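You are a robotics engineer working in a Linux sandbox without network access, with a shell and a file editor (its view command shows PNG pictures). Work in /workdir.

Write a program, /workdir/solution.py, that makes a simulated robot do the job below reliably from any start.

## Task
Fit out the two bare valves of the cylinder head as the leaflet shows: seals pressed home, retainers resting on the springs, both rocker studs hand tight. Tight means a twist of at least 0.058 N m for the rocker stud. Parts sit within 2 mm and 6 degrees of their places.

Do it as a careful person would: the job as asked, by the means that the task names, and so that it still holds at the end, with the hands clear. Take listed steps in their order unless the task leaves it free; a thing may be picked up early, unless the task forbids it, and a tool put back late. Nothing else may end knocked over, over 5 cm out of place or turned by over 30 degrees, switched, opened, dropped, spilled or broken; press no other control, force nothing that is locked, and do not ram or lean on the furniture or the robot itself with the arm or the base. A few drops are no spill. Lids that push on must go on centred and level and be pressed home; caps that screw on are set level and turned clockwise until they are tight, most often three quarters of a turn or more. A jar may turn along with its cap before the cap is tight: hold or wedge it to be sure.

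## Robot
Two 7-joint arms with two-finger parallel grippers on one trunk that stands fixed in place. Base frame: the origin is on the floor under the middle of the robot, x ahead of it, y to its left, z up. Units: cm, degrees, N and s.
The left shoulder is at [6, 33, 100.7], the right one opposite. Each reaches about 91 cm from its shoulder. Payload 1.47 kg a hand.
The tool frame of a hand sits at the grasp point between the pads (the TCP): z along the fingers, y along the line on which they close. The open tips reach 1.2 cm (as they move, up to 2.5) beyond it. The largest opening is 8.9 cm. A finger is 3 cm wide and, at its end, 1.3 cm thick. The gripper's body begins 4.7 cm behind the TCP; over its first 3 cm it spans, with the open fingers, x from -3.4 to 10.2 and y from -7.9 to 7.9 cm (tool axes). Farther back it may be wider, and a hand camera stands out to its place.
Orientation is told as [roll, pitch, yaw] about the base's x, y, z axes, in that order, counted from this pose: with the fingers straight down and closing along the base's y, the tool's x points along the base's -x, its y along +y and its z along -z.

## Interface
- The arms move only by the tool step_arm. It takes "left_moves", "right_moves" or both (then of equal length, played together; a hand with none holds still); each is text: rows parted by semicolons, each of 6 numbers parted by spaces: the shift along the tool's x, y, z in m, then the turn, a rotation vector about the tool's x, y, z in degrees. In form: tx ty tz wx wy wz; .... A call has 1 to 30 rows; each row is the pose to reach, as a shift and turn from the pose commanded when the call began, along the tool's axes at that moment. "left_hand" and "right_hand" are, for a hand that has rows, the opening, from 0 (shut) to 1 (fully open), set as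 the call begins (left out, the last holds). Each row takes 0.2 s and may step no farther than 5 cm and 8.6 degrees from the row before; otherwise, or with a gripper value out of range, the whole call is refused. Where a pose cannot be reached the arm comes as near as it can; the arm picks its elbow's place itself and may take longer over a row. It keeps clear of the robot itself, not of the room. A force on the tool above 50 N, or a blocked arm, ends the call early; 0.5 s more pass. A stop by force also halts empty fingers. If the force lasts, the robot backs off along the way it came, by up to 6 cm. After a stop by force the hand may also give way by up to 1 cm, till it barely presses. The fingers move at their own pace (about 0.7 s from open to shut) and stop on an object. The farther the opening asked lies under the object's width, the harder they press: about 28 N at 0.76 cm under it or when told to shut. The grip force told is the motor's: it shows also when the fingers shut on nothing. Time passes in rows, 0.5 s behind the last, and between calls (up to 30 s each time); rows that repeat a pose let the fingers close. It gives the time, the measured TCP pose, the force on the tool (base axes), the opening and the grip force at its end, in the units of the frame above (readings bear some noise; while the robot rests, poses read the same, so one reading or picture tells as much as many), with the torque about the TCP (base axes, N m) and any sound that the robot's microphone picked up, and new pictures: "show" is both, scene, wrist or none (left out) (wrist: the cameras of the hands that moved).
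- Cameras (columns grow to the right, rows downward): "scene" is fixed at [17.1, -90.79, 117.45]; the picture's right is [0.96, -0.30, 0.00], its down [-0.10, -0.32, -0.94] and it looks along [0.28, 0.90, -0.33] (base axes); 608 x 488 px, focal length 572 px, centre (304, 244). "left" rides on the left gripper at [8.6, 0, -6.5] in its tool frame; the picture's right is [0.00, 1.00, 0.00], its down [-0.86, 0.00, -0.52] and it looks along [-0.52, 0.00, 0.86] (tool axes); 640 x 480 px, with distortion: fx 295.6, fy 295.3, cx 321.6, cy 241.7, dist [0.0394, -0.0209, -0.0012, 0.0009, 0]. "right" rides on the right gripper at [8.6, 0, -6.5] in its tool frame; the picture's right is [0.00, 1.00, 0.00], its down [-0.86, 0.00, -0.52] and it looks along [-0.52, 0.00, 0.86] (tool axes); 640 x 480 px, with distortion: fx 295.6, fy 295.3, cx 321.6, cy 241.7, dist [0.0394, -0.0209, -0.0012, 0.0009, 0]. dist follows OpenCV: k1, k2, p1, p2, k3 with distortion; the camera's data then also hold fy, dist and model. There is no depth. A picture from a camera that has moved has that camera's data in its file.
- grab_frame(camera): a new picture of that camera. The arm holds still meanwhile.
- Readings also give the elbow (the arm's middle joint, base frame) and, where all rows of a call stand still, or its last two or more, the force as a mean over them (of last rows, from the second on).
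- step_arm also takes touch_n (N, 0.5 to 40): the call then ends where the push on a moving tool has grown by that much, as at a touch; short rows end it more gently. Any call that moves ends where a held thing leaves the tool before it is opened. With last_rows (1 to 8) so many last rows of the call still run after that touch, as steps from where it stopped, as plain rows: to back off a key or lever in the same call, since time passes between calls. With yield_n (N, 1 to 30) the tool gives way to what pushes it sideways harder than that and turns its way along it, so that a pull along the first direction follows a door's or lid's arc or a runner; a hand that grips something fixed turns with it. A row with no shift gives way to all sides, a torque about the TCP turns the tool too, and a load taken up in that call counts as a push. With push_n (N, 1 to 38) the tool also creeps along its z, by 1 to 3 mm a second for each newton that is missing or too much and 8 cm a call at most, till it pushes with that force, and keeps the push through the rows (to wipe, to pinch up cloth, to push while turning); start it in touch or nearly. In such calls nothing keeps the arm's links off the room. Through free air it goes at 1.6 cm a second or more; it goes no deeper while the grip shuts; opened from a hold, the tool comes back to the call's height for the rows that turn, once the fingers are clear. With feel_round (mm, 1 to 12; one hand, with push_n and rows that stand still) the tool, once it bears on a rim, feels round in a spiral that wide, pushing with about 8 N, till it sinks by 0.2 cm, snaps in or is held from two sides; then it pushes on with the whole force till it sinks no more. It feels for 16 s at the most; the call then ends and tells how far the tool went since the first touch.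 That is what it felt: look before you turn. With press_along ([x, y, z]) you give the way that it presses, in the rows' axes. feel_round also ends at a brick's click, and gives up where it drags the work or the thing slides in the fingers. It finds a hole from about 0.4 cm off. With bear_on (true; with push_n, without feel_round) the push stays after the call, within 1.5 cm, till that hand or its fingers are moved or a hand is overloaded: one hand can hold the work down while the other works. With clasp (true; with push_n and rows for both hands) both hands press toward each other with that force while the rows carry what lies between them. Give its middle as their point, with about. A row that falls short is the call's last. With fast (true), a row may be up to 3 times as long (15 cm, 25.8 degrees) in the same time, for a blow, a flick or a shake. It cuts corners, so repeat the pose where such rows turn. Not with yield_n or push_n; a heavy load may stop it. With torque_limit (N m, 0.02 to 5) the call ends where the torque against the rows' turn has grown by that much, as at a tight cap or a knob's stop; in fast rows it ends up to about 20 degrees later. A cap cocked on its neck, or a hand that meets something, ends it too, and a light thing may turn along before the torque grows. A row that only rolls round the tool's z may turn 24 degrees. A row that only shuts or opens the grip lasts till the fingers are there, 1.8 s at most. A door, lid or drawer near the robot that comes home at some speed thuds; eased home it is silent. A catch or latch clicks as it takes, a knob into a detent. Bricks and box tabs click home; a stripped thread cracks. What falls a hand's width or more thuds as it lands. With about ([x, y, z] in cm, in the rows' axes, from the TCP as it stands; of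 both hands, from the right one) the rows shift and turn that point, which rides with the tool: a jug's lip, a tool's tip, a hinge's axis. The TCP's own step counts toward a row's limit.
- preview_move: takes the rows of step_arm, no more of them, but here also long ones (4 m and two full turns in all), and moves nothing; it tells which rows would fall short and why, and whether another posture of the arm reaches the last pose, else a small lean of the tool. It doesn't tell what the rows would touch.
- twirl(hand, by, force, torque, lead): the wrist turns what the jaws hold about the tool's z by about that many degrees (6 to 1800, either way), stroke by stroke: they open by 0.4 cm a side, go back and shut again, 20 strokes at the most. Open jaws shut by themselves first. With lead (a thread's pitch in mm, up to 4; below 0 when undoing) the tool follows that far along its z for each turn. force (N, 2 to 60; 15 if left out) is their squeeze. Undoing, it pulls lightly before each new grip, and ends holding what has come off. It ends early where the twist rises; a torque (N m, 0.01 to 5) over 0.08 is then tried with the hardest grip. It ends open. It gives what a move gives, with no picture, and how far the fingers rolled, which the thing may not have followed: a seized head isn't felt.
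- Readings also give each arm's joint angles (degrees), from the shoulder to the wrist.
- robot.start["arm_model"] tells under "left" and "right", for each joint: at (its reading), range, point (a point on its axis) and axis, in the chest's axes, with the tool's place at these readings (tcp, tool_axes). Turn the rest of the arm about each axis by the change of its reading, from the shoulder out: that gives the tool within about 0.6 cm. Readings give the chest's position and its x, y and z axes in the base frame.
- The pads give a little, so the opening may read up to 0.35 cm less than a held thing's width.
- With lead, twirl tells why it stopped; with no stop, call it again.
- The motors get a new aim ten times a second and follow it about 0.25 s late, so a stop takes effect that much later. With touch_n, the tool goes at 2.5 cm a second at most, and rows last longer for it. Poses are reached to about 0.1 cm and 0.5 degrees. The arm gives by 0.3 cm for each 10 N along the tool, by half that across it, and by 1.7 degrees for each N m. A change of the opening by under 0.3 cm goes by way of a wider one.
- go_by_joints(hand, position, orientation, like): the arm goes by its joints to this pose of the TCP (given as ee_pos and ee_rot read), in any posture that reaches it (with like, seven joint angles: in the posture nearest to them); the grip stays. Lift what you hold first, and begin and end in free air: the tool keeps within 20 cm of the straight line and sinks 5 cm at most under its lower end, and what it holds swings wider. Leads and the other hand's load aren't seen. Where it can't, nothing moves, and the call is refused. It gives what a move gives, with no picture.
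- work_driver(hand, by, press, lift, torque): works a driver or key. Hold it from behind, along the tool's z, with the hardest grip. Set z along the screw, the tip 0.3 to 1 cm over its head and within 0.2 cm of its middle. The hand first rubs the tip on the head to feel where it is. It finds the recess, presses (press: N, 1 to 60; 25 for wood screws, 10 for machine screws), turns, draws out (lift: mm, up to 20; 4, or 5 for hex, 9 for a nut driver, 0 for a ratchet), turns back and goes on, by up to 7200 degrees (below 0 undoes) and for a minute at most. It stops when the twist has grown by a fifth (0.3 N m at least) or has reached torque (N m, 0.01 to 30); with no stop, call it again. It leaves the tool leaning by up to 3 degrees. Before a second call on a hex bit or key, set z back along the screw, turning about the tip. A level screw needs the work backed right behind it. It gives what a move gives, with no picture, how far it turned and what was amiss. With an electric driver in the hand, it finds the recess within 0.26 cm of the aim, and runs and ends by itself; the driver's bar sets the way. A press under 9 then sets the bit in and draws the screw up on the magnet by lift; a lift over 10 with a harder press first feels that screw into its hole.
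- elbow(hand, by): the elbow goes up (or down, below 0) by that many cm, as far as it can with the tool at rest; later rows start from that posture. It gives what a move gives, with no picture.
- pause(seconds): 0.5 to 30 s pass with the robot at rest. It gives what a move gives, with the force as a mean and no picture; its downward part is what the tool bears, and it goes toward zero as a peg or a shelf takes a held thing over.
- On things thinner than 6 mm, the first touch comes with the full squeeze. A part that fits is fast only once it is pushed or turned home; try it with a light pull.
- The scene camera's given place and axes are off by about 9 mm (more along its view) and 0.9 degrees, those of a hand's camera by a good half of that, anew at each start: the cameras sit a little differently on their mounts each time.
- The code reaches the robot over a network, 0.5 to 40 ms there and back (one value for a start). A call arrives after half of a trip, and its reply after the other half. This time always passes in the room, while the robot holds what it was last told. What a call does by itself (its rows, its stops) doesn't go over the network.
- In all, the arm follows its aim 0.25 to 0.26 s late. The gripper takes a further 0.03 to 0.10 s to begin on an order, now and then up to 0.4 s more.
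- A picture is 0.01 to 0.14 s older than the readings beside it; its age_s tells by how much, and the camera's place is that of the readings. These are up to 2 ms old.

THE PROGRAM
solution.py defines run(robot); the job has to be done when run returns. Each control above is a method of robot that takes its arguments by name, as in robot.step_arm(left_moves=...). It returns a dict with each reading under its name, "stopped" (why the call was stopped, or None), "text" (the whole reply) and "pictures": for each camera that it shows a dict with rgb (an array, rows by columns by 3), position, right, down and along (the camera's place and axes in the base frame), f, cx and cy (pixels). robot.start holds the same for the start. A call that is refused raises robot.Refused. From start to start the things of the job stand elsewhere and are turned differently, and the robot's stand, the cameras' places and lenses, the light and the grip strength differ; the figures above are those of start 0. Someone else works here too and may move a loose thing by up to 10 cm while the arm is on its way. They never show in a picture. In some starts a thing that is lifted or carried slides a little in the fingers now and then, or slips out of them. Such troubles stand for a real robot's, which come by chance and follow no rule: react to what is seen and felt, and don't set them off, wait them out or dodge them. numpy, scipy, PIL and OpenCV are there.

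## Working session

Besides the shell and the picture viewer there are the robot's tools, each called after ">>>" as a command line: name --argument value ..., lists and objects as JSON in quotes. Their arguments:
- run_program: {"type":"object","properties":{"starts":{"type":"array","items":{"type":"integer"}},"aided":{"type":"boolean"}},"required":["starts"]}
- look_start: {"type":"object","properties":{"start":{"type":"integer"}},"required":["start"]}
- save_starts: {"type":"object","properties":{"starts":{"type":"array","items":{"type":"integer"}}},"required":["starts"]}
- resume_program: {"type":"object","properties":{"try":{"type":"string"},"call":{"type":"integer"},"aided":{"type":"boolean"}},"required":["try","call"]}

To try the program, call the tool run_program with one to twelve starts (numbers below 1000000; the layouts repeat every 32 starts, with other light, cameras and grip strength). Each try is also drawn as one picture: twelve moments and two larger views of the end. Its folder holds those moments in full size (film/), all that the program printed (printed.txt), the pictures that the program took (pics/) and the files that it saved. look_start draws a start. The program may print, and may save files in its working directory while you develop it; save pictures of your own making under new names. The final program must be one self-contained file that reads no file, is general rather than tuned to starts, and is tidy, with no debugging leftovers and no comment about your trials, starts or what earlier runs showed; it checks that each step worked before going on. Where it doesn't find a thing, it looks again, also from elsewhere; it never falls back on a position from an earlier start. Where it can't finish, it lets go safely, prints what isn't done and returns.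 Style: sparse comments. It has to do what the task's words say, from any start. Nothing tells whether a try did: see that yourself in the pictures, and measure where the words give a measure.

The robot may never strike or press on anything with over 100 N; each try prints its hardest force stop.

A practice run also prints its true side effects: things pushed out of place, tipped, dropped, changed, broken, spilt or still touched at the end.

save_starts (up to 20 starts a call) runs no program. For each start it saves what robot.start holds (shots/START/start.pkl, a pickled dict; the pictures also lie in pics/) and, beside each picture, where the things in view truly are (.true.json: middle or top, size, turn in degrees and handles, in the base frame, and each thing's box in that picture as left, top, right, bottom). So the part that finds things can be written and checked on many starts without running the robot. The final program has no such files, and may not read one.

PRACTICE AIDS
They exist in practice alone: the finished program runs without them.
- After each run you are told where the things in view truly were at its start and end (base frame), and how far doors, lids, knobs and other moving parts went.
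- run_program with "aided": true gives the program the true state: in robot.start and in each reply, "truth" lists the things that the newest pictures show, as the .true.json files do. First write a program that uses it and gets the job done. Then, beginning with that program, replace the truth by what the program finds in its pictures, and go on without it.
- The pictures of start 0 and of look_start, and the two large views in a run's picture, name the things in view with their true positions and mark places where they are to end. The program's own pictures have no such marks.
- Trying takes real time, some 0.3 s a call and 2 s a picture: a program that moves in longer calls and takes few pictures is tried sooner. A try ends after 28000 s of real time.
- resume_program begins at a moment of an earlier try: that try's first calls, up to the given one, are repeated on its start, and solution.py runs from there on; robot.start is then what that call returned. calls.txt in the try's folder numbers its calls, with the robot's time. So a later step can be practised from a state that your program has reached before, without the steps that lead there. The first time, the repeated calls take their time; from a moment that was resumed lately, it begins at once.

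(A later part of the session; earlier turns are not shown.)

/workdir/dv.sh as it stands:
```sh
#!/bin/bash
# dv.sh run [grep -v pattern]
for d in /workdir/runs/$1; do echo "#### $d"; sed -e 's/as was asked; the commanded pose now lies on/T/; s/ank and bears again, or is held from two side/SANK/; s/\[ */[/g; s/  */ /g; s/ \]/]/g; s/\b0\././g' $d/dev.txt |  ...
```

```bash
cd /workdir; ./dv.sh 015_start10 'pick off|grip|held' | awk '!/turn /||++n%4==0||/torque|twist/' | cut -c1-140
```

```text
#### /workdir/runs/015_start10
 14 40 survey [2, 4, 16, 15, 4, 2, 3, 2, 16, 3, 1] [70.46 -14. 84.33] shim1.41 seal1.06 seal1.02 seat1.24 seat1.18 late0.96 ring0.96 ring0.9
 14 40 plan == shim [-16.9 26. -8.5] right b6 e-.4/-.1 c1.6(.1,.3,.9) t5 gap1.3 way2 
 16 67 right hand would fall short: row 4, 5, 6, 7, 8 (row 4: joint 7 at its end (1 is at the shoulder); short by 7.1 cm and 126.0 degrees; 
 17 67 right hand would fall short: row 4, 5, 6 (row 4: joint 7 at its end (1 is at the shoulder); short by 7.1 cm and 126.0 degrees; anothe
 17 67 plan == shim [-16.9 26. -8.5] right b6 e-.4/-.1 c1.6(.1,.3,.9) t5 gap1.3 way2 
 18 67 right hand would fall short: row 5, 6, 7, 8, 9, 10 (row 5: joint 7 at its end (1 is at the shoulder); short by 4.0 cm and 90.0 degree
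 19 67 right hand would fall short: row 5, 6, 7 (row 5: joint 7 at its end (1 is at the shoulder); short by 4.0 cm and 90.0 degrees; another
 19 67 plan == shim [-16.9 26. -8.5] right b6 e-.4/-.1 c1.7(.1,.5,.9) t6 gap1.3 way2 
 21 77 pick shim h1 s1.43 d [-.04 .02 .] at [-16.99 25.98 -8.57] l1.4 ERR [.01 -.02 -.01] l0
 28 88 low [-.03 .09 5.63] [.1, .1, -.4] T [-.1 .05 5.54] l2
 29 91 low [-.09 -.02 1.74] T [-.5, 1.2, -.1] T [-.2 -.05 1.74] l12
 30 94 low [.07 .06 .58] SANK [1.0, -.8, .4] T [. .04 .54] l14
 32 96 placed shim h6 s1.30 d [.05 .03 -.06] at [.05 7.98 -.06] l0.3 ERR [-.05 -.02 -.09] l0
 32 96 plan == guide plate [-16.9 -23.2 -8.2] right b18 e0.3/-1.0 c2.5(1.9,.2,.4) t16 gap1.3 way2 
 34 103 pick guide plate h3 s0.93 d [-.02 .02 -.] at [-17.31 -23.18 -8.49] l1.5 ERR [. .02 -.11] l0
 41 116 low [.11 .02 .73] [-.1, -.9, -.1] T [.1 .02 .9] l2
 42 118 low [.06 .1 .01] T [-.3, 1.4, .4] T [.1 .02 .2] l2
 43 118 low [.06 -.05 .34] [.0, -.6, -.5] T [.1 -.08 .5] l2
 44 119 low [.11 -.13 .09] T [-.8, -.5, -.4] T [.1 -.08 .2] l2
 45 120 low [-.06 .03 .33] [.1, .0, -.6] T [. -.08 .5] l2
 46 121 low [-.05 .05 .08] T [-.2, .9, .8] T [. .02 .2] l2
 48 123 placed guide plate h7 s0.73 d [-. .03 .] at [4.6 5.62 2.2] l0.1 ERR [-. .01 .] l0
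 48 123 plan == seat [-17. 16.6 -8.2] right b6 e0.4/-1.0 c3.2(1.6,.3,1.2) t5 gap1.3 way2 
 50 130 pick seat h3 s1.23 d [-. .01 .01] at [-16.98 16.59 -8.54] l2.2 ERR [.02 -. .05] l0
 57 141 low [-.07 -.16 5.44] [-.1, .4, .3] T [-.1 -.15 5.46] l3
 58 144 low [-.02 -.03 .03] T [-.6, .6, -.8] T [. -.05 .06] l0
 60 146 placed seat h3 s1.21 d [.03 .01 .01] at [.02 7.96 .16] l0.6 ERR [.03 .06 .05] l0
 60 146 plan == seat [-17. 21.2 -8.2] right b0 e0.3/.0 c2.5(1.1,.2,1.2) t0 gap1.3 way2 
 62 150 pick seat h3 s1.22 d [-.04 .01 .01] at [-17. 21.15 -8.56] l2.7 ERR [-.01 -.03 .03] l0
 70 163 low [-. -.09 5.8] [.2, .5, .2] T [-. -.01 5.81] l1
 71 166 low [-.04 .03 -.04] T [.6, .0, -.7] T [-. .09 .11] l0
 73 168 placed seat h6 s1.26 d [.03 .02 -.01] at [.02 3.24 -.01] l1.2 ERR [.03 -.06 -.02] l0
 73 168 plan == stud [-11.5 -2.8 -8.3] right b18 e4.5/-.2 c1.4(.3,.8,.3) t18 gap1.3 way2 
 75 175 pick stud h7 s0.73 d [-.02 -.03 -.] at [-11.56 -2.87 -11.18] l0.3 ERR [-.06 -.06 .05] l0
 82 187 low [.05 -.2 .88] [-.9, -.6, -1.1] T [. -.15 .92] l1
 83 188 low [.05 -.02 .01] T [.3, -.8, .8] T [.01 .05 .02] l0
 84 194 low [.09 .06 .04] SANK [1.4, -.3, .4] T [.04 .07 .02] l0
 86 196 placed stud h4 s0.45 d [.03 .02 -.01] at [4.68 7.94 2.14] l1.2 ERR [.03 -.03 -.03] l0
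 86 196 plan == stud [-21.9 -18.9 -8.3] right b12 e4.5/-.1 c1.0(.2,.1,.8) t11 gap1.3 way2 
 88 200 pick stud h2 s0.82 d [-.02 -.03 -.] at [-21.95 -18.95 -11.18] l0.2 ERR [-.04 -.04 .05] l0
 94 210 SLID .82 [.04 .01 -.07] 1
 96 213 low [.14 .01 .93] [-.8, .3, -.3] T [.21 -.01 1.02] l1
 97 214 low [.14 -.06 .32] T [-1.2, .2, .0] T [.12 -.01 .42] l0
 98 220 low [.18 .08 -.13] SANK [.8, -.2, -.9] T [.05 .01 .02] l0
100 222 placed stud h6 s0.44 d [-. .01 -.02] at [4.6 3.2 2.13] l0.5 ERR [-. .03 -.04] l0
100 222 screw right 18 100
119 256 turn 100 400 g0.94 [1.9, -.3, -.6] [.8, -2.0, .4] [.0, .0, -.03] 
139 287 turn 100 801 g0.93 [.6, .0, -1.5] [4.2, 1.3, -.6] [-.02, -.03, .0] 
159 319 turn 99 1201 g0.90 [-1.1, .2, .3] [3.7, 1.4, .4] [.03, .03, .03] 
179 350 turn 100 1601 g0.91 [2.5, -1.0, 1.1] [3.8, -1.0, 2.6] [-.04, -.18, -.05] 
199 381 turn 100 2001 g0.95 [-2.9, -.9, .9] [.0, 3.3, .0] [-.01, .05, .01] 
209 396 turn 26 2127 ght hand): the torque grew by the amount asked; th g0.96 [.7, .2, -.1] [-.5, .2, .0] [.04, .0, -.02] 
219 410 turn 22 2250 ght hand): the torque grew by the amount asked; th g0.96 [-2.4, -.1, -.5] [-.9, .5, .7] [-.04, -.04, .04] 
222 414 screwed T [-. .04 .02] l0
222 414 screw right 25 140
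241 451 turn 139 559 g0.96 [3.2, .1, -.1] [-1.3, .1, -.6] [.02, .08, -.01] 
261 487 turn 140 1120 g0.90 [4.0, .9, .1] [1.8, -.7, 1.5] [-.01, -.12, .0] 
281 523 turn 140 1681 g0.94 [1.7, -.1, -.7] [2.7, .1, 1.8] [-.01, -.02, -.02] 
301 559 turn 139 2241 g0.97 [3.6, .4, -.3] [-3.0, 2.8, .7] [.09, .08, .02] 
321 596 turn 139 2801 g0.99 [1.4, .4, .1] [-2.5, 3.7, 2.4] [.04, .09, .04] 
334 619 screwed T [-. -.02 .02] l0
334 619 plan == seal [-12.8 -9.7 -10.4] right b25 e0.8/-1.0 c3.8(2.0,1.0,.8) t24 gap1.3 way2 
336 628 pick seal h3 s1.07 d [-.06 .03 .] at [-12.85 -9.68 -11.18] l0.2 ERR [-.05 .02 .06] l0
343 638 low [.08 .07 4.66] [.1, -.1, .5] T [.1 .15 4.71] l1
344 640 low [-.06 .05 3.06] T [.8, -1.2, .0] T [. .05 3.11] l0
345 646 low [-.02 -.02 -.] SANK SNAP [.5, -2.2, .9] T [. .05 .01] l0
347 648 placed seal h10 s0.99 d [-. -.01 -.02] at [-.02 7.95 1.03] l1.6 ERR [-. -.06 -.03] l0
347 648 plan == seal [-24.3 28.9 -10.4] right b6 e0.2/-.1 c2.0(.7,.9,.5) t5 gap1.3 way2 
349 654 pick seal h0 s1.10 d [-.07 .04 .01] at [-24.33 28.89 -11.16] l0.4 ERR [-.03 -.01 .08] l0
356 665 low [.08 .1 4.75] [.8, -.3, .0] T [.1 .08 4.71] l1
357 667 low [.08 -.13 3.25] T [-1.9, -.1, .2] T [-. -.12 3.21] l1
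358 672 low [-.01 .02 -.07] SANK SNAP [.0, .4, .1] T [. -.01 .01] l0
360 674 placed seal h7 s1.03 d [-.01 . -.01] at [-.03 3.2 1.04] l1.5 ERR [-.01 .02 -.02] l0
360 674 plan == spring [-23.6 -10. -8.7] right b6 e3.4/-.1 c0.7(.1,.0,.6) t5 gap1.3 way2 
362 681 pick spring h1 s1.03 d [. -.02 .] at [-23.6 -10.06 -11.24] l0.6 ERR [.01 -.04 .] l0
369 692 low [-.1 .09 5.54] [.3, .6, -1.0] T [-.09 .14 5.54] l1
370 694 low [-.15 . .56] T [-.2, .0, -.4] T [-.19 .04 .64] l1
371 712 low [-.03 .15 -.41] [2.1, -1.4, 4.7] T [-.09 .05 .04] l0
373 715 placed spring h5 s0.91 d [-.12 .06 .02] at [-.15 7.97 .34] l1.4 ERR [-.02 .02 -.02] l0
373 715 plan == spring [-26.1 -2.1 -8.7] right b-6 e3.4/.1 c1.2(.1,.0,1.1) t5 gap1.3 way2 
375 720 pick spring h0 s0.05 d [-.89 .95 .01] at [-26.98 -1.15 -11.22] l0.2 ERR [-2.08 -4.64 .02] l0
375 720 !! the spring is not where it was
388 755 survey [3, 2, 11, 14, 4, 2, 1, 1, 10, 10, 2, 2] [70.48 -13.99 84.2] ring1.00 iner0.50 iner0.46
388 755 plan == spring [-24.1 6.7 -8.7] right b6 e3.4/-.1 c0.8(.1,.0,.4) t5 gap1.3 way2 
391 771 pick spring h0 s1.07 d [-.05 -.01 .] at [-24.19 6.65 -11.22] l0.4 ERR [-.09 -.03 .02] l0
398 781 low [. .07 5.5] [.7, .2, -1.0] T [.01 .08 5.59] l1
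399 784 low [.11 . -.08] T [-.2, -.2, .3] T [.11 -.02 -.01] l0
401 786 placed spring h7 s0.92 d [.02 -.02 -.03] at [-.01 3.15 .14] l1.2 ERR [-.08 -.01 -.02] l0
401 786 plan == retainer [-17. -4.9 -8.4] right b6 e0.4/-.0 c1.2(.1,.1,1.0) t6 gap1.3 way2 
403 793 pick retainer h4 s0.54 d [.06 .06 -.] at [-16.91 -4.85 -8.83] l3.8 ERR [.06 .04 .02] l0
410 804 low [.05 -.01 .92] [-.5, -.4, .0] T [-.1 -.06 .82] l5
411 805 low [-.04 .06 .21] T [.4, .4, .7] T [-.1 .04 .12] l5
412 822 low [-.17 .09 .2] [.9, -.2, 6.0] T [-.1 .05 .12] l5
414 825 placed retainer h8 s0.64 d [-.02 .02 .03] at [-.01 7.98 4.95] l1.5 ERR [.08 -.03 .11] l0
414 825 plan == retainer [-17.4 -11.5 -9.] right b6 e0.4/-.0 c0.9(.1,.3,.4) t5 gap1.3 way2 
416 829 pick retainer h4 s0.62 d [.01 .03 -.01] at [-17.41 -11.41 -9.5] l4.5 ERR [-.03 -.04 .06] l4
423 840 low [. .04 1.07] [.2, .3, .8] T [. .08 1.07] l2
424 842 low [.03 .07 .16] T [1.1, -1.1, .1] T [. .08 .17] l2
425 849 low [-.25 -.26 .12] SANK [.4, .8, .5] T [-.19 -.11 .17] l5
427 851 placed retainer h11 s0.64 d [-.07 -.02 .06] at [-.06 3.2 4.83] l0.5 ERR [.03 -. .09] l0
428 855 end real 905 cpu 89
```

```bash
cd /workdir && ./dv.sh 015_start7 | sed -n '/plan == guide/,$p' | head -24; ./dv.sh 015_start2 | sed -n '/plan == stud/,$p'
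```

```text
 27 83 plan == guide plate [-16.9 -23.2 -8.2] left b0 e-.1/.0 c1.2(.3,.6,.3) t0 gap1.3 way2 
 28 83 left hand would fall short: row 5, 6, 7, 8, 9, 10 (row 5: joint 7 at its end (1 is at the shoulder); short by .5 cm and 24.0 degrees; another posture of the arm re
 29 83 left hand would fall short: row 5, 6, 7, 8 (row 5: joint 7 at its end (1 is at the shoulder); short by .5 cm and 24.0 degrees; another posture of the arm reaches t
 29 83 plan == guide plate [-16.9 -23.2 -8.2] left b0 e-.1/.5 c1.1(.5,.3,.3) t0 gap1.3 way2 
 31 88 pick guide plate h2 s0.84 d [-.07 -.03 .02] at [-17.36 -23.22 -8.5] l0.8 ERR [-.05 -.01 -.11] l0
 33 92 pick off [.12 .19 -.03] False
 34 93 grip 7.00/7.00 28.1 [-.2, .7, 1.1]
 37 98 held guide plate h3 s0.55 d [-.11 -.02 .03] at [4.52 5.46 3.17] l1.2 ERR [-.17 -.04 -.15] l3
 37 98 SLID .61 [.01 -.03 .08] 3
 38 99 low [-.01 .14 .75] [.3, -.5, -.5] T [-. .22 .9] l1
 39 101 low [.07 .05 .28] T [-.2, .0, .5] T [.1 .03 .4] l1
 41 103 placed guide plate h8 s0.21 d [.08 -.13 -.] at [4.68 5.46 2.2] l0.3 ERR [-2.32 .36 1.8] l11
 41 103 !! the guide plate is not in its place
 54 137 survey [1, 2, 12, 12, 2, 2, 5, 2, 15, 15, 4, 3] [55.4 5.96 84.23] seal1.05 seal1.04 seat1.26 seat1.24 ring1.01 ring0.96 stud0.87 stud0.87 iner0.50 iner0.47
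 54 137 !! no guide plate is in sight
 67 190 survey [8, 5, 14, 14, 6, 4, 7, 6, 17, 17, 6, 4] [55.4 5.96 84.21] seal1.06 seal1.03 seat1.19 seat1.18 ring0.97 ring0.91 stud0.89 stud0.82 iner0.51 iner0.46 late0.
 67 190 !! there is no way to take the guide plate
 80 241 survey [3, 5, 12, 17, 3, 6, 6, 7, 17, 18, 6, 8] [55.4 5.97 84.2] seal1.04 seal1.03 seat1.27 seat1.22 ring0.93 ring0.88 stud0.88 stud0.85 iner0.46 iner0.43 late0.8
 80 241 !! there is no way to take the guide plate
 93 293 survey [5, 4, 16, 15, 5, 5, 5, 2, 17, 13, 3, 2] [55.4 5.97 84.21] seal1.04 seal1.04 seat1.25 seat1.20 ring1.03 ring0.90 stud0.89 stud0.86 iner0.48 iner0.47 late0.
 93 293 !! there is no way to take the guide plate
106 344 survey [1, 3, 11, 12, 2, 2, 4, 2, 14, 15, 3, 3] [55.4 5.97 84.22] seal1.05 seal1.04 seat1.28 seat1.23 ring1.00 ring0.94 stud0.87 stud0.86 iner0.49 iner0.48
106 344 !! no guide plate is in sight
119 396 survey [8, 5, 14, 14, 6, 4, 8, 4, 17, 18, 6, 4] [55.4 5.97 84.21] seal1.05 seal1.04 seat1.18 seat1.16 ring0.98 ring0.91 stud0.88 stud0.85 iner0.49 iner0.44 late0.
 69 179 plan == stud [-12.6 10.2 -8.3] left b0 e4.5/.0 c0.8(.0,.4,.4) t0 gap1.3 way2 
 71 184 pick stud h3 s0.69 d [-.03 -.01 -.] at [-12.58 10.16 -11.2] l0.3 ERR [-.08 -.03 .03] l0
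 73 188 pick off [.06 .07 -.] False
 74 189 grip .97/.88 28.2 [-1.0, .5, .1]
 77 195 held stud h4 s0.71 d [-.01 . .] at [4.58 8.12 3.2] l0.1 ERR [-.02 .01 -.07] l0
 78 196 low [.01 .01 .86] [.3, .5, -.3] T [-. -.05 .92] l0
 79 197 low [-.03 .05 -.01] T [-.7, .1, .0] T [. .05 .02] l0
 81 199 placed stud h4 s0.43 d [.03 -. -.05] at [4.64 7.88 2.1] l1.5 ERR [.03 -.05 -.07] l0
 81 199 plan == stud [-9.8 -5.9 -8.3] left b18 e3.2/.8 c2.5(1.0,1.2,.3) t18 gap1.3 way5 
 83 227 pick stud h3 s0.92 d [-.01 -.03 -.] at [-9.82 -5.92 -11.19] l0.3 ERR [-.03 -.03 .04] l0
 85 231 pick off [.03 -.1 -.1] False
 86 232 grip .92/.88 28.4 [.5, -.1, .3]
 89 238 held stud h3 s0.70 d [.05 -.04 .01] at [4.67 3.3 3.44] l0.2 ERR [.08 . .07] l1
 89 238 SLID .84 [. .02 .2] 7
 90 240 held stud h5 s0.79 d [. .03 .01] at [4.56 3.23 3.28] l0.1 ERR [-.03 .12 .21] l6
 90 240 SLID .84 [.02 . .13] 0
 91 241 low [-.06 -.02 .87] [.2, -.3, -.4] T [.02 -.11 .62] l7
 92 242 low [.13 -.04 .57] T [-.6, 1.0, -.3] T [.13 -.11 .32] l7
 93 252 low [-.1 .28 .28] SANK [.5, .2, 1.3] T [.05 -.06 .02] l0
 94 256 low [-.1 .19 .25] SANK [.4, -1.0, .6] T [.07 -.09 .02] l0
 96 257 held stud h5 s0.63 d [.1 -.09 .06] at [4.58 3.21 3.08] l0.6 ERR [-.09 .22 .31] l1
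 96 257 SLID .81 [.25 -.44 .31] 3
 97 258 low [. -.06 .83] [.0, .4, .0] T [-.11 .09 .22] l2
 98 259 low [.07 -.11 .58] T [.1, .6, .1] T [. -.01 .02] l0
 99 267 low [.08 -.22 .58] SANK [-.1, .3, .7] T [.03 -.05 .02] l0
101 269 held stud h6 s0.73 d [.02 -.03 -.01] at [4.44 3.44 3.11] l1.6 ERR [.08 -.12 .53] l2
102 270 held stud h6 s0.79 d [.01 -.02 -.01] at [4.53 3.24 3.42] l0.5 ERR [.15 -.08 .55] l0
103 271 low [.04 .02 .98] [-.1, .4, -.7] T [-.11 .07 .32] l1
104 272 low [.09 -.1 .63] T [.0, .4, .0] T [. -.03 .02] l0
105 277 low [.07 -.13 .68] SANK [-.1, -.5, 1.6] T [-.01 -.04 .02] l0
106 278 !! the right stud does not go in
106 278 !! not done: right stud, left seal, right seal, left spring, right spring, left retainer, right retainer, tightening the left stud, tightening the right stud
106 278 end real 323 cpu 65
```

```bash
cd /workdir && ls && wc -l src/*.py devtail.py
```

```text
__pycache__
an1.py
build.py
cache.py
cams3.pkl
data.py
dev.py
devtail.py
dim.py
dv.sh
fa.py
fk.py
g2.py
geo.py
lay.py
lg.py
main.py
mont.py
o1.txt
o2.txt
ov.py
pics
rect.py
runs
sfm.py
shots
show.py
showv.py
solution.py
src
start0
surveys.pkl
t1.py
t10.py
t11.py
t2.py
t3.py
t4.py
t5.py
t6.py
t7.py
t8.py
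t9.py
v
wrap.py
   79 src/a_base.py
  172 src/b_view.py
  198 src/c_shape.py
  252 src/d_see.py
  162 src/e_arm.py
  190 src/f_plan.py
  384 src/g_job.py
   69 devtail.py
 1506 total
```

```bash
cd /workdir && cat src/a_base.py src/b_view.py src/c_shape.py
```

```text
"""Fits the valve gear to the two bare valves of the cylinder head, as the leaflet shows.

All places are in the head's frame, in cm: the origin lies on the deck, on the line of the
valves and at mid length; x points away from the robot, y to its left, z up.
"""
from collections import namedtuple
from functools import cache
from itertools import product

import cv2
import numpy as np
from scipy.spatial.transform import Rotation

X, Y, Z = np.eye(3)
DOWN = np.diag([-1.0, 1.0, -1.0])
SIDES = ("left", "right")

TABLE, RACK_TOP, RACK_X = -11.2, -9.6, -17.0
VALVES = {"left": 7.955, "right": 3.215}
FITTED = np.array([-19.12, -14.38, -7.955, -3.215, 14.38, 19.12])
STEM_TOP, GUIDE_TOP, STUD_X, BOSS_TOP = 5.2, 1.8, 4.6, 2.2
# Drilled holes that serve as landmarks: x, y, z, radius.
HOLES = np.array(
    [(-8.165, s * y, -3.5, 0.63) for y in (5.795, 16.49, 23.48) for s in (-1, 1)]
    + [(x, s * 10.985, 1.06, 0.29) for x in (-5.075, 8.92) for s in (-1, 1)]
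    + [(-2.59, k * 11.165, 0, 0.63) for k in range(-2, 3)]
    + [(6.595, k * 11.17, 0, 0.62) for k in range(-1, 2)]
    + [(STUD_X, y, BOSS_TOP, 0.53) for y in VALVES.values()]
    + [(RACK_X, y, RACK_TOP, 0.53) for y in (-13.6, -17.2)])


class Trouble(Exception):
    """A step did not work out."""


class Lost(Trouble):
    """A part is not where it was thought to be."""


def norm(v):
    return np.linalg.norm(v, axis=-1)


def unit(v):
    return v / (norm(v)[..., None] + 1e-12)


def turn(vector):
    return cv2.Rodrigues(np.asarray(vector, float))[0]


def about(axis, degrees):
    return turn(axis * np.radians(degrees))


def angle(a, b):
    return np.degrees(np.arccos(np.clip(np.sum(a * b, -1), -1, 1)))


def wrap(degrees):
    return (degrees + 180) % 360 - 180


def frame_of(axis):
    """The least turn that takes the z axis to this one."""
    side = np.cross(Z, axis)
    return about(unit(side) if norm(side) > 1e-6 else X, angle(Z, axis))


def hand_axes(yaw, tilt):
    """Fingers down, camera toward the robot at yaw 0; a positive tilt raises the camera."""
    return about(Z, yaw) @ about(Y, tilt) @ DOWN


def tip_reach(gap):
    """How far the fingertips lie beyond the TCP at this opening."""
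    return np.sqrt(5.5 ** 2 - (gap / 2 - 0.9) ** 2) - 3.0


# ---------------------------------------------------------------- cameras

def dark_spots(rgb):
    """Centres and radii, in pixels, of the dark ellipses on an even ground."""
    grey = cv2.cvtColor(rgb, cv2.COLOR_RGB2GRAY).astype(np.float32)
    ground = cv2.morphologyEx(cv2.GaussianBlur(grey, (0, 0), 1), cv2.MORPH_CLOSE, np.ones((41, 41)))
    dark = (grey + 3 < 0.5 * (ground + 3)).astype(np.uint8)
    spots = []
    for outline in cv2.findContours(dark, cv2.RETR_LIST, cv2.CHAIN_APPROX_NONE)[0]:
        area = cv2.contourArea(outline)
        if not 8 <= len(outline) <= 160 or area < 6:
            continue
        (x, y), (w, h), slant = cv2.fitEllipse(outline)
        if not 0.88 < area / (np.pi * w * h / 4 + 1e-9) < 1.1 or min(w, h) < 0.3 * max(w, h):
            continue
        r, x0, y0 = int(max(w, h) / 2 + 5), round(x), round(y)
        if not (r <= x0 < grey.shape[1] - r and r <= y0 < grey.shape[0] - r):
            continue
        rows, cols = np.mgrid[y0 - r:y0 + r + 1, x0 - r:x0 + r + 1]
        patch = grey[rows, cols]
        q = (cols - x + 1j * (rows - y)) * np.exp(-1j * np.radians(slant))
        core, edge, rim = ((q.real / (w / 2 + k)) ** 2 + (q.imag / (h / 2 + k)) ** 2 < 1
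                           for k in (-0.2 * min(w, h), 2.2, 4))
        if not core.any():
            continue
        ring = patch[rim & ~edge]
        low, high = np.median(patch[core]), np.median(ring)
        if low >= 0.55 * high or np.percentile(ring, 5) < 0.6 * high:
            continue
        weight = np.clip((0.8 * high + 0.2 * low - patch) / (0.6 * (high - low)), 0, 1) * edge
        spots.append((np.average(cols, weights=weight), np.average(rows, weights=weight), max(w, h) / 2 + 0.5))
    return np.array(spots).reshape(-1, 3)


class View:
    """A hand camera's picture, with the places of the camera and of the tool."""

    def __init__(self, reply, side, reading):
        picture = reply["pictures"][side]
        self.side, self.rgb, self.gap = side, np.asarray(picture["rgb"]), reply[side + "_finger_gap"]
        self.focal = np.array([picture["f"], picture.get("fy", picture["f"])])
        self.centre = np.array([picture["cx"], picture["cy"]])
        self.dist = np.array(picture.get("dist", np.zeros(5)), float)
        self.eye = np.array(picture["position"], float)
        self.axes = np.array([picture["right"], picture["down"], picture["along"]], float).T
        self.reading = self.tool = reading
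        self.spots = dark_spots(self.rgb)

    def project(self, points):
        q = (points - self.eye) @ self.axes
        depth = np.maximum(q[..., 2], 0.1)
        x, y = q[..., 0] / depth, q[..., 1] / depth
        r = np.minimum(x * x + y * y, 2.2)
        k1, k2, p1, p2, _ = self.dist
        k = 1 + k1 * r + k2 * r * r
        return np.stack([x * k + 2 * p1 * x * y + p2 * (r + 2 * x * x),
                         y * k + p1 * (r + 2 * y * y) + 2 * p2 * x * y], -1) * self.focal + self.centre

    def rays(self, pixels):
        flat = ((np.reshape(pixels, (-1, 1, 2)) - self.centre) / self.focal).astype(float)
        flat = cv2.undistortPoints(flat, np.eye(3), self.dist)[:, 0]
        return unit(np.c_[flat, np.ones(len(flat))] @ self.axes.T)

    def on_level(self, pixels, height):
        rays = self.rays(pixels)
        return self.eye + rays * ((height - self.eye[2]) / np.minimum(rays[:, 2], -1e-3))[:, None]

    def spot_size(self, points, radius):
        return radius * self.focal[0] / np.maximum((points - self.eye) @ self.axes[:, 2], 0.1)


def find_head(view):
    """Lets the dark spots vote for the head's place: (votes, x, y, z, yaw) in the base frame."""
    best = (0,)
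    if len(view.spots) < 6:
        return best
    for height in np.arange(78.0, 91.0, 2.0):
        seen, holes = [], []
        for hole in HOLES:
            points = view.on_level(view.spots[:, :2], height + hole[2])
            fits = np.abs(np.log(view.spots[:, 2] / view.spot_size(points, hole[3]))) < 0.5
            seen += list(points[fits, :2])
            holes += [hole[:2]] * fits.sum()
        for yaw in np.radians(np.arange(-21, 22, 1.5)) if seen else ():
            origins = np.array(seen) - np.array(holes) @ turn(Z * yaw)[:2, :2].T
            weights = np.exp(-norm(origins[:, None] - origins) ** 2 / 0.9)
            votes = weights.sum(1)
            k = votes.argmax()
            if votes[k] > best[0]:
                best = (votes[k], *(weights[k] @ origins / votes[k]), height, yaw)
    return best


class Calibration:
    """Kalman filter for the head's place and for how each camera sits on its hand."""

    JITTER = np.array([0.045] * 3 + [0.001] * 3)

    def __init__(self, head, views):
        self.state = np.r_[head, np.zeros(12)]
        self.spread = np.diag(np.square([1.5, 1.5, 2.5, 0.04] + ([0.5] * 3 + [0.01] * 3) * 2))
        self.mounts = {v.side: ((v.eye - v.reading[0]) @ v.reading[1], v.reading[1].T @ v.axes) for v in views}

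    def to_head(self, position, axes=np.eye(3), state=None):
        state = self.state if state is None else state
        back = turn(-Z * state[3])
        return back @ (position - state[:3]), back @ axes

    def mount(self, side, state=None):
        error = (self.state if state is None else state)[4 + 6 * SIDES.index(side):][:6]
        position, axes = self.mounts[side]
        return position + error[:3], axes @ turn(error[3:])

    def pose(self, view, state):
        position, axes = self.to_head(*view.reading, state)
        position, axes = position + state[16:19], turn(state[19:]) @ axes
        offset, lens = self.mount(view.side, state)
        view.tool, view.eye, view.axes = (position, axes), position + axes @ offset, axes @ lens

    def place(self, view, learn=True):
        """Sets the view's pose by the holes that it shows, and tells how many they are."""
        def predict(state):
            self.pose(view, state)
            return view.project(HOLES[:, :3])

        prior = np.r_[self.state, np.zeros(6)]
        spread = np.diag(np.r_[np.zeros(16), self.JITTER ** 2])
        spread[:16, :16] = self.spread
        state, pairs = prior, []
        for _ in range(4 if len(view.spots) else 0):
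            slopes = np.stack([predict(state + d) - predict(state - d) for d in np.eye(22) * 1e-4], -1) / 2e-4
            misses = view.spots[:, :2] - predict(state)[:, None] - (slopes @ (prior - state))[:, None]
            sizes = view.spots[:, 2] / view.spot_size(HOLES[:, :3], HOLES[:, 3])[:, None]
            pairs, change, after = self.associate(misses, np.abs(np.log(sizes)) < 0.4, slopes, spread)
            state = prior + change
        if len(pairs) < (3 if np.trace(self.spread) > 0.5 else 2):
            state = prior
        elif learn and len(pairs) > 3:
            self.state, self.spread = state[:16], after[:16, :16]
        self.pose(view, state)
        return len(pairs)

    @staticmethod
    def associate(misses, allowed, slopes, spread):
        """The largest set of hole and spot pairs that agree, grown from each likely first pair."""
        def distances(change, spread):
            inverse = np.linalg.inv(slopes @ spread @ slopes.transpose(0, 2, 1) + 0.06 * np.eye(2))
            rest = misses - (slopes @ change)[:, None]
            return np.where(allowed, np.einsum("hsi,hij,hsj->hs", rest, inverse, rest), np.inf), rest, inverse

        best = ([], np.zeros(22), spread)
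        first = distances(best[1], spread)[0]
        for seed in np.argsort(first, axis=None)[:12]:
            pairs, change, now = [], np.zeros(22), spread
            hole, spot = np.unravel_index(seed, first.shape)
            if (hole, spot) in best[0]:
                continue
            while True:
                far, rest, inverse = distances(change, now)
                if pairs:
                    far[[h for h, _ in pairs]] = np.inf
                    hole, spot = np.unravel_index(far.argmin(), far.shape)
                if far[hole, spot] > 14:
                    break
                gain = now @ slopes[hole].T @ inverse[hole]
                change, now = change + gain @ rest[hole, spot], now - gain @ slopes[hole] @ now
                pairs.append((hole, spot))
            if len(pairs) > len(best[0]):
                best = (pairs, change, (now + now.T) / 2)
        return best


# ---------------------------------------------------------------- shapes

def outside(*excess):
    """Signed distance to a solid, from how far a point exceeds it along each of its axes."""
    worst = excess[0]
    for other in excess[1:]:
        worst = np.maximum(worst, other)
    return np.sqrt(sum(np.maximum(e, 0) ** 2 for e in excess)) + np.minimum(worst, 0)


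def beyond(value, low, high):
    return np.maximum(low - value, value - high)


def nearest(values, choices):
    """For each value, the index of the nearest of the rising choices."""
    choices = np.asarray(choices)
    return np.searchsorted((choices[1:] + choices[:-1]) / 2, values)


PEGS = [-9.5, -4.9, -0.15, 4.7, 9.2, 12.6, 16.6, 21.2, 26.0]
# Rows of upright cylinders: x, their y, radius, top.
POSTS = [(RACK_X, PEGS, [0.85, 0.85, 1, 1, 0.6, 0.6, 1.05, 1.05, 1.05], [-8.9] * 4 + [-9.2] * 2 + [-8.6] * 3),
         (RACK_X, PEGS[:2] + PEGS[6:], [0.45] * 2 + [0.6] * 3, [-8.4] * 2 + [-8.15] * 3),
         (0, FITTED, 1.6, 4.85), (STUD_X, FITTED, 0.5, 6.9),
         (0, sorted([*FITTED, *VALVES.values()]), 0.435, STEM_TOP), (0, sorted(VALVES.values()), 0.675, GUIDE_TOP)]


def room_distance(points):
    """Distance to the table, the rack, the head and what stands round them."""
    x, y, z = np.moveaxis(points.astype(np.float32), -1, 0)
    ends = np.abs(y) - 25
    down, out = 0.4 * (x + 9.4) - 0.916 * (z + 4.2), -0.916 * (x + 9.4) - 0.4 * (z + 4.2)
    basin = outside(beyond(x, -4.6, 8.4), ends + 1, -z)
    solids = [
        z - TABLE, 18 - x, outside(y + 44, z - 6), outside(47 - y, z + 8),
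        outside(np.abs(x - RACK_X) - 2.8, beyond(y, -27.6, 29), z - RACK_TOP),
        outside(np.abs(x - RACK_X) - 1.3, np.abs(y + 23.2) - 2, z + 8.4),
        np.maximum(outside(beyond(x, -5.7, 9.4), ends, z - 1.06), -basin),
        outside(np.maximum(out, 0.868 * (z + 4.2) - 0.496 * (x + 9.4)), x + 5, ends),
        outside(np.hypot(down - 2.5, np.abs(np.abs(y) - 11.2) - 9) - 2.2, beyond(out, -1, 0.7)),
        outside(beyond(x, -8.8, 0), np.abs(np.abs(y) - 18) - 2, z + 10.2),
        outside(beyond(x, 3.4, 5.8), np.abs(y - 5.585) - 3.7, z - BOSS_TOP),
        outside(beyond(x, 3.4, 7.9), np.abs(y - FITTED[nearest(y, FITTED)]) - 1.35, z - 3.45)]
    for row_x, row_y, radius, top in POSTS:
        k = nearest(y, row_y)
        row_y, radius, top = (np.broadcast_to(np.float32(v), len(row_y))[k] for v in (row_y, radius, top))
        solids.append(outside(np.hypot(x - row_x, y - row_y) - radius, z - top))
    return np.min(solids, 0)


def ring(radius, height, count):
    """Points round the z axis, and the steps between them."""
    a = (np.arange(count) + 0.5) * 2 * np.pi / count
    return (np.c_[radius * np.cos(a), radius * np.sin(a), np.full(count, height)],
            np.c_[-np.sin(a), np.cos(a), np.zeros(count)] * 2 * np.pi * radius / count)


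def line(start, end, spacing=0.3):
    start, end = np.array(start, float), np.array(end, float)
    count = int(np.ceil(norm(end - start) / spacing))
    step = (end - start) / count
    return start + (np.arange(count) + 0.5)[:, None] * step, np.tile(step, (count, 1))


def joined(pieces):
    return [np.concatenate(column) for column in zip(*pieces)]


class Round:
    """A part made of tubes (bore radius, outer radius, bottom, top) that stand on its origin."""

    round = True

    def __init__(self, name, colour, sure, tubes, holds, drop=0.0, plain=0.0):
        self.name, self.colour, self.sure, self.tubes, self.drop = name, colour, sure, tubes, drop
        self.holds = [(height, 2 * outer, low, high) for height in holds for _, outer, low, high in tubes if low < height < high]
        self.radius, self.height = max(tube[1] for tube in tubes), tubes[-1][3]
        self.middle = Z * self.height / 2
        rims = [(tubes[0][0], 0), (tubes[-1][0], self.height)] + [(tube[1], z) for tube in tubes for z in tube[2:]]
        self.rims = joined(ring(r, z, int(12 + 16 * r)) for r, z in rims if r)
        faces, around = [], []
        for inner, outer, low, high in tubes:
            for z in line([low], [high], 0.5)[0][:, 0]:
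                faces += [ring(outer, z, 14)[0]] * (high - low > 0.3)
                around.append(ring(outer + 0.3, z, 28)[0])
            faces += [ring((inner + outer) / 2, z, 14)[0] for z in (low, high)]
            around += [ring(outer - 0.2, z, 10)[0] for z in (low - 0.35, high + 0.35)]
        self.faces, self.around = np.concatenate(faces), np.concatenate(around)
        self.plain = self.faces[:, 2] < plain

    def distance(self, points, solid=False):
        r, z = np.hypot(points[..., 0], points[..., 1]), points[..., 2]
        return np.min([outside(beyond(r, -9 if solid or not inner else inner, outer), beyond(z, low, high))
                       for inner, outer, low, high in self.tubes], 0)

    def edges(self, eye):
        pieces = [self.rims]
        for _, outer, low, high in self.tubes:
            if high - low > 0.3 and norm(eye[:2]) > 1.2 * outer:
                for side in (-1, 1):
                    a = np.arctan2(eye[1], eye[0]) + side * np.arccos(outer / norm(eye[:2]))
                    pieces.append(line(*[(outer * np.cos(a), outer * np.sin(a), z) for z in (low, high)], 0.2))
        return joined(pieces)


class Plate:
    """The guide plate; its origin lies under the middle of its two holes, its prongs point along x."""

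    name, colour, round, sure = "guide plate", "black", False, 0.6
    height, radius, holds, drop = 1.2, 3.7, [(0.15, 7.0, 0, 0.3)], 0.2
    middle = np.array([0.4, 0, 0.3])
    PRONGS = (-3.0, -1.74, 1.74, 3.0)

    def __init__(self):
        pieces = [line((-1.1, -2.9, 0.3), (-1.1, 2.9, 0.3))]
        for side in (-1, 1):
            hole, steps = ring(0.62, 0.3, 20)
            pieces += [(hole + Y * 2.37 * side, steps), line((-0.5, 3.5 * side, 0.3), (0.5, 3.5 * side, 0.3), 0.15)]
        pieces += [line((1.6, y + side, 1.1), (3.3, y + side, 1.1)) for y in self.PRONGS for side in (-0.2, 0.2)]
        self.rims = joined(pieces)
        self.faces = np.concatenate([line((x, -1.5, 0.3), (x, 1.5, 0.3), 0.5)[0] for x in (-0.8, 0, 0.8)]
                                    + [line((-0.85, y, 0.3), (1, y, 0.3), 0.5)[0] for y in (-3.2, 3.2)]
                                    + [line((1.5, y, 1.2), (3.2, y, 1.2), 0.4)[0] for y in self.PRONGS])
        self.around = np.concatenate([line((-1.5, -3, 0.3), (-1.5, 3, 0.3), 0.5)[0]]
                                     + [line((-1, y, 0.3), (1, y, 0.3), 0.5)[0] for y in (-3.9, 3.9)]
                                     + [line((2, y, 1.2), (3, y, 1.2), 0.5)[0] for y in (-2.37, -0.8, 0, 0.8, 2.37)])
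        self.plain = np.zeros(len(self.faces), bool)

    def distance(self, points, solid=False):
        x, y, z = np.moveaxis(points, -1, 0)
        base = outside(np.abs(x) - 1.1, np.abs(y) - 3.5, beyond(z, 0, 0.3))
        prongs = outside(beyond(x, 1.4, 3.3), np.abs(np.abs(np.abs(y) - 2.37) - 0.63) - 0.2, beyond(z, 0.9, 1.2))
        riser = outside(beyond(x, 1.1, 1.4), np.abs(y) - 3.2, beyond(z, 0, 1.2))
        return np.min([base if solid else np.maximum(base, 0.62 - np.hypot(x, np.abs(y) - 2.37)), prongs, riser], 0)

    def edges(self, eye):
        return self.rims


# sure: the score at which a part counts as seen; holds: the heights at which it may be gripped, the best
# first; drop: how far above its place it may be let go; plain: the height below which it lacks its colour.
SHIM = Round("shim", "red", 0.95, [(0.72, 1.63, 0, 0.13)], [0.07], drop=0.8)
SEAT = Round("seat", "brass", 0.75, [(0.71, 1.64, 0, 0.14), (0.71, 1.01, 0.14, 0.78)], [0.6], drop=0.2)
SEAL = Round("seal", "blue", 0.45, [(0.68, 0.87, 0, 1.1), (0.43, 0.65, 1.1, 1.48)], [0.65], plain=0.3)
SPRING = Round("spring", "black", 0.5, [(1.13, 1.55, 0, 5.08)], [4.3, 3.2])
RETAINER = Round("retainer", "pale", 0.33, [(0.52, 0.95, 0, 0.5), (0.68, 1.52, 0.5, 0.92)], [0.7], drop=0.3)
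STUD = Round("stud", "steel", 0.5, [(0, 0.43, 0, 1.52), (0, 0.92, 1.52, 2.35), (0, 0.44, 2.35, 5.86)], [5.0, 4.0, 2.0])
PLATE = Plate()


class Part:
    def __init__(self, shape, position, axes=np.eye(3)):
        self.shape, self.position, self.axes = shape, np.array(position, float), axes
        self.score = self.edge_score = 0.0

    @classmethod
    def around(cls, shape, middle, axes=np.eye(3)):
        return cls(shape, middle - axes @ shape.middle, axes)

    @property
    def middle(self):
        return self.place(self.shape.middle)

    @property
    def lean(self):
        return angle(self.axes[:, 2], Z)

    def place(self, points):
        return points @ self.axes.T + self.position

    def local(self, points):
        return (points - self.position) @ self.axes

    def moved(self, position, axes):
        """Takes it from the frame of this pose into the head's."""
        return Part(self.shape, position + axes @ self.position, axes @ self.axes)

    def within(self, position, axes):
        """Takes it from the head's frame into that of this pose."""
        return Part(self.shape, (self.position - position) @ axes, axes.T @ self.axes)

    def distance(self, points):
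        return self.shape.distance(self.local(points), solid=True)

    def sunk(self, others=()):
        """How deep it reaches into the room or the other parts."""
        return -clearance(self.place(self.shape.faces), others).min()


def clearance(points, parts=()):
    distance = room_distance(points)
    for part in parts:
        near = norm(points - part.middle) < 6
        distance[near] = np.minimum(distance[near], part.distance(points[near]))
    return distance
```

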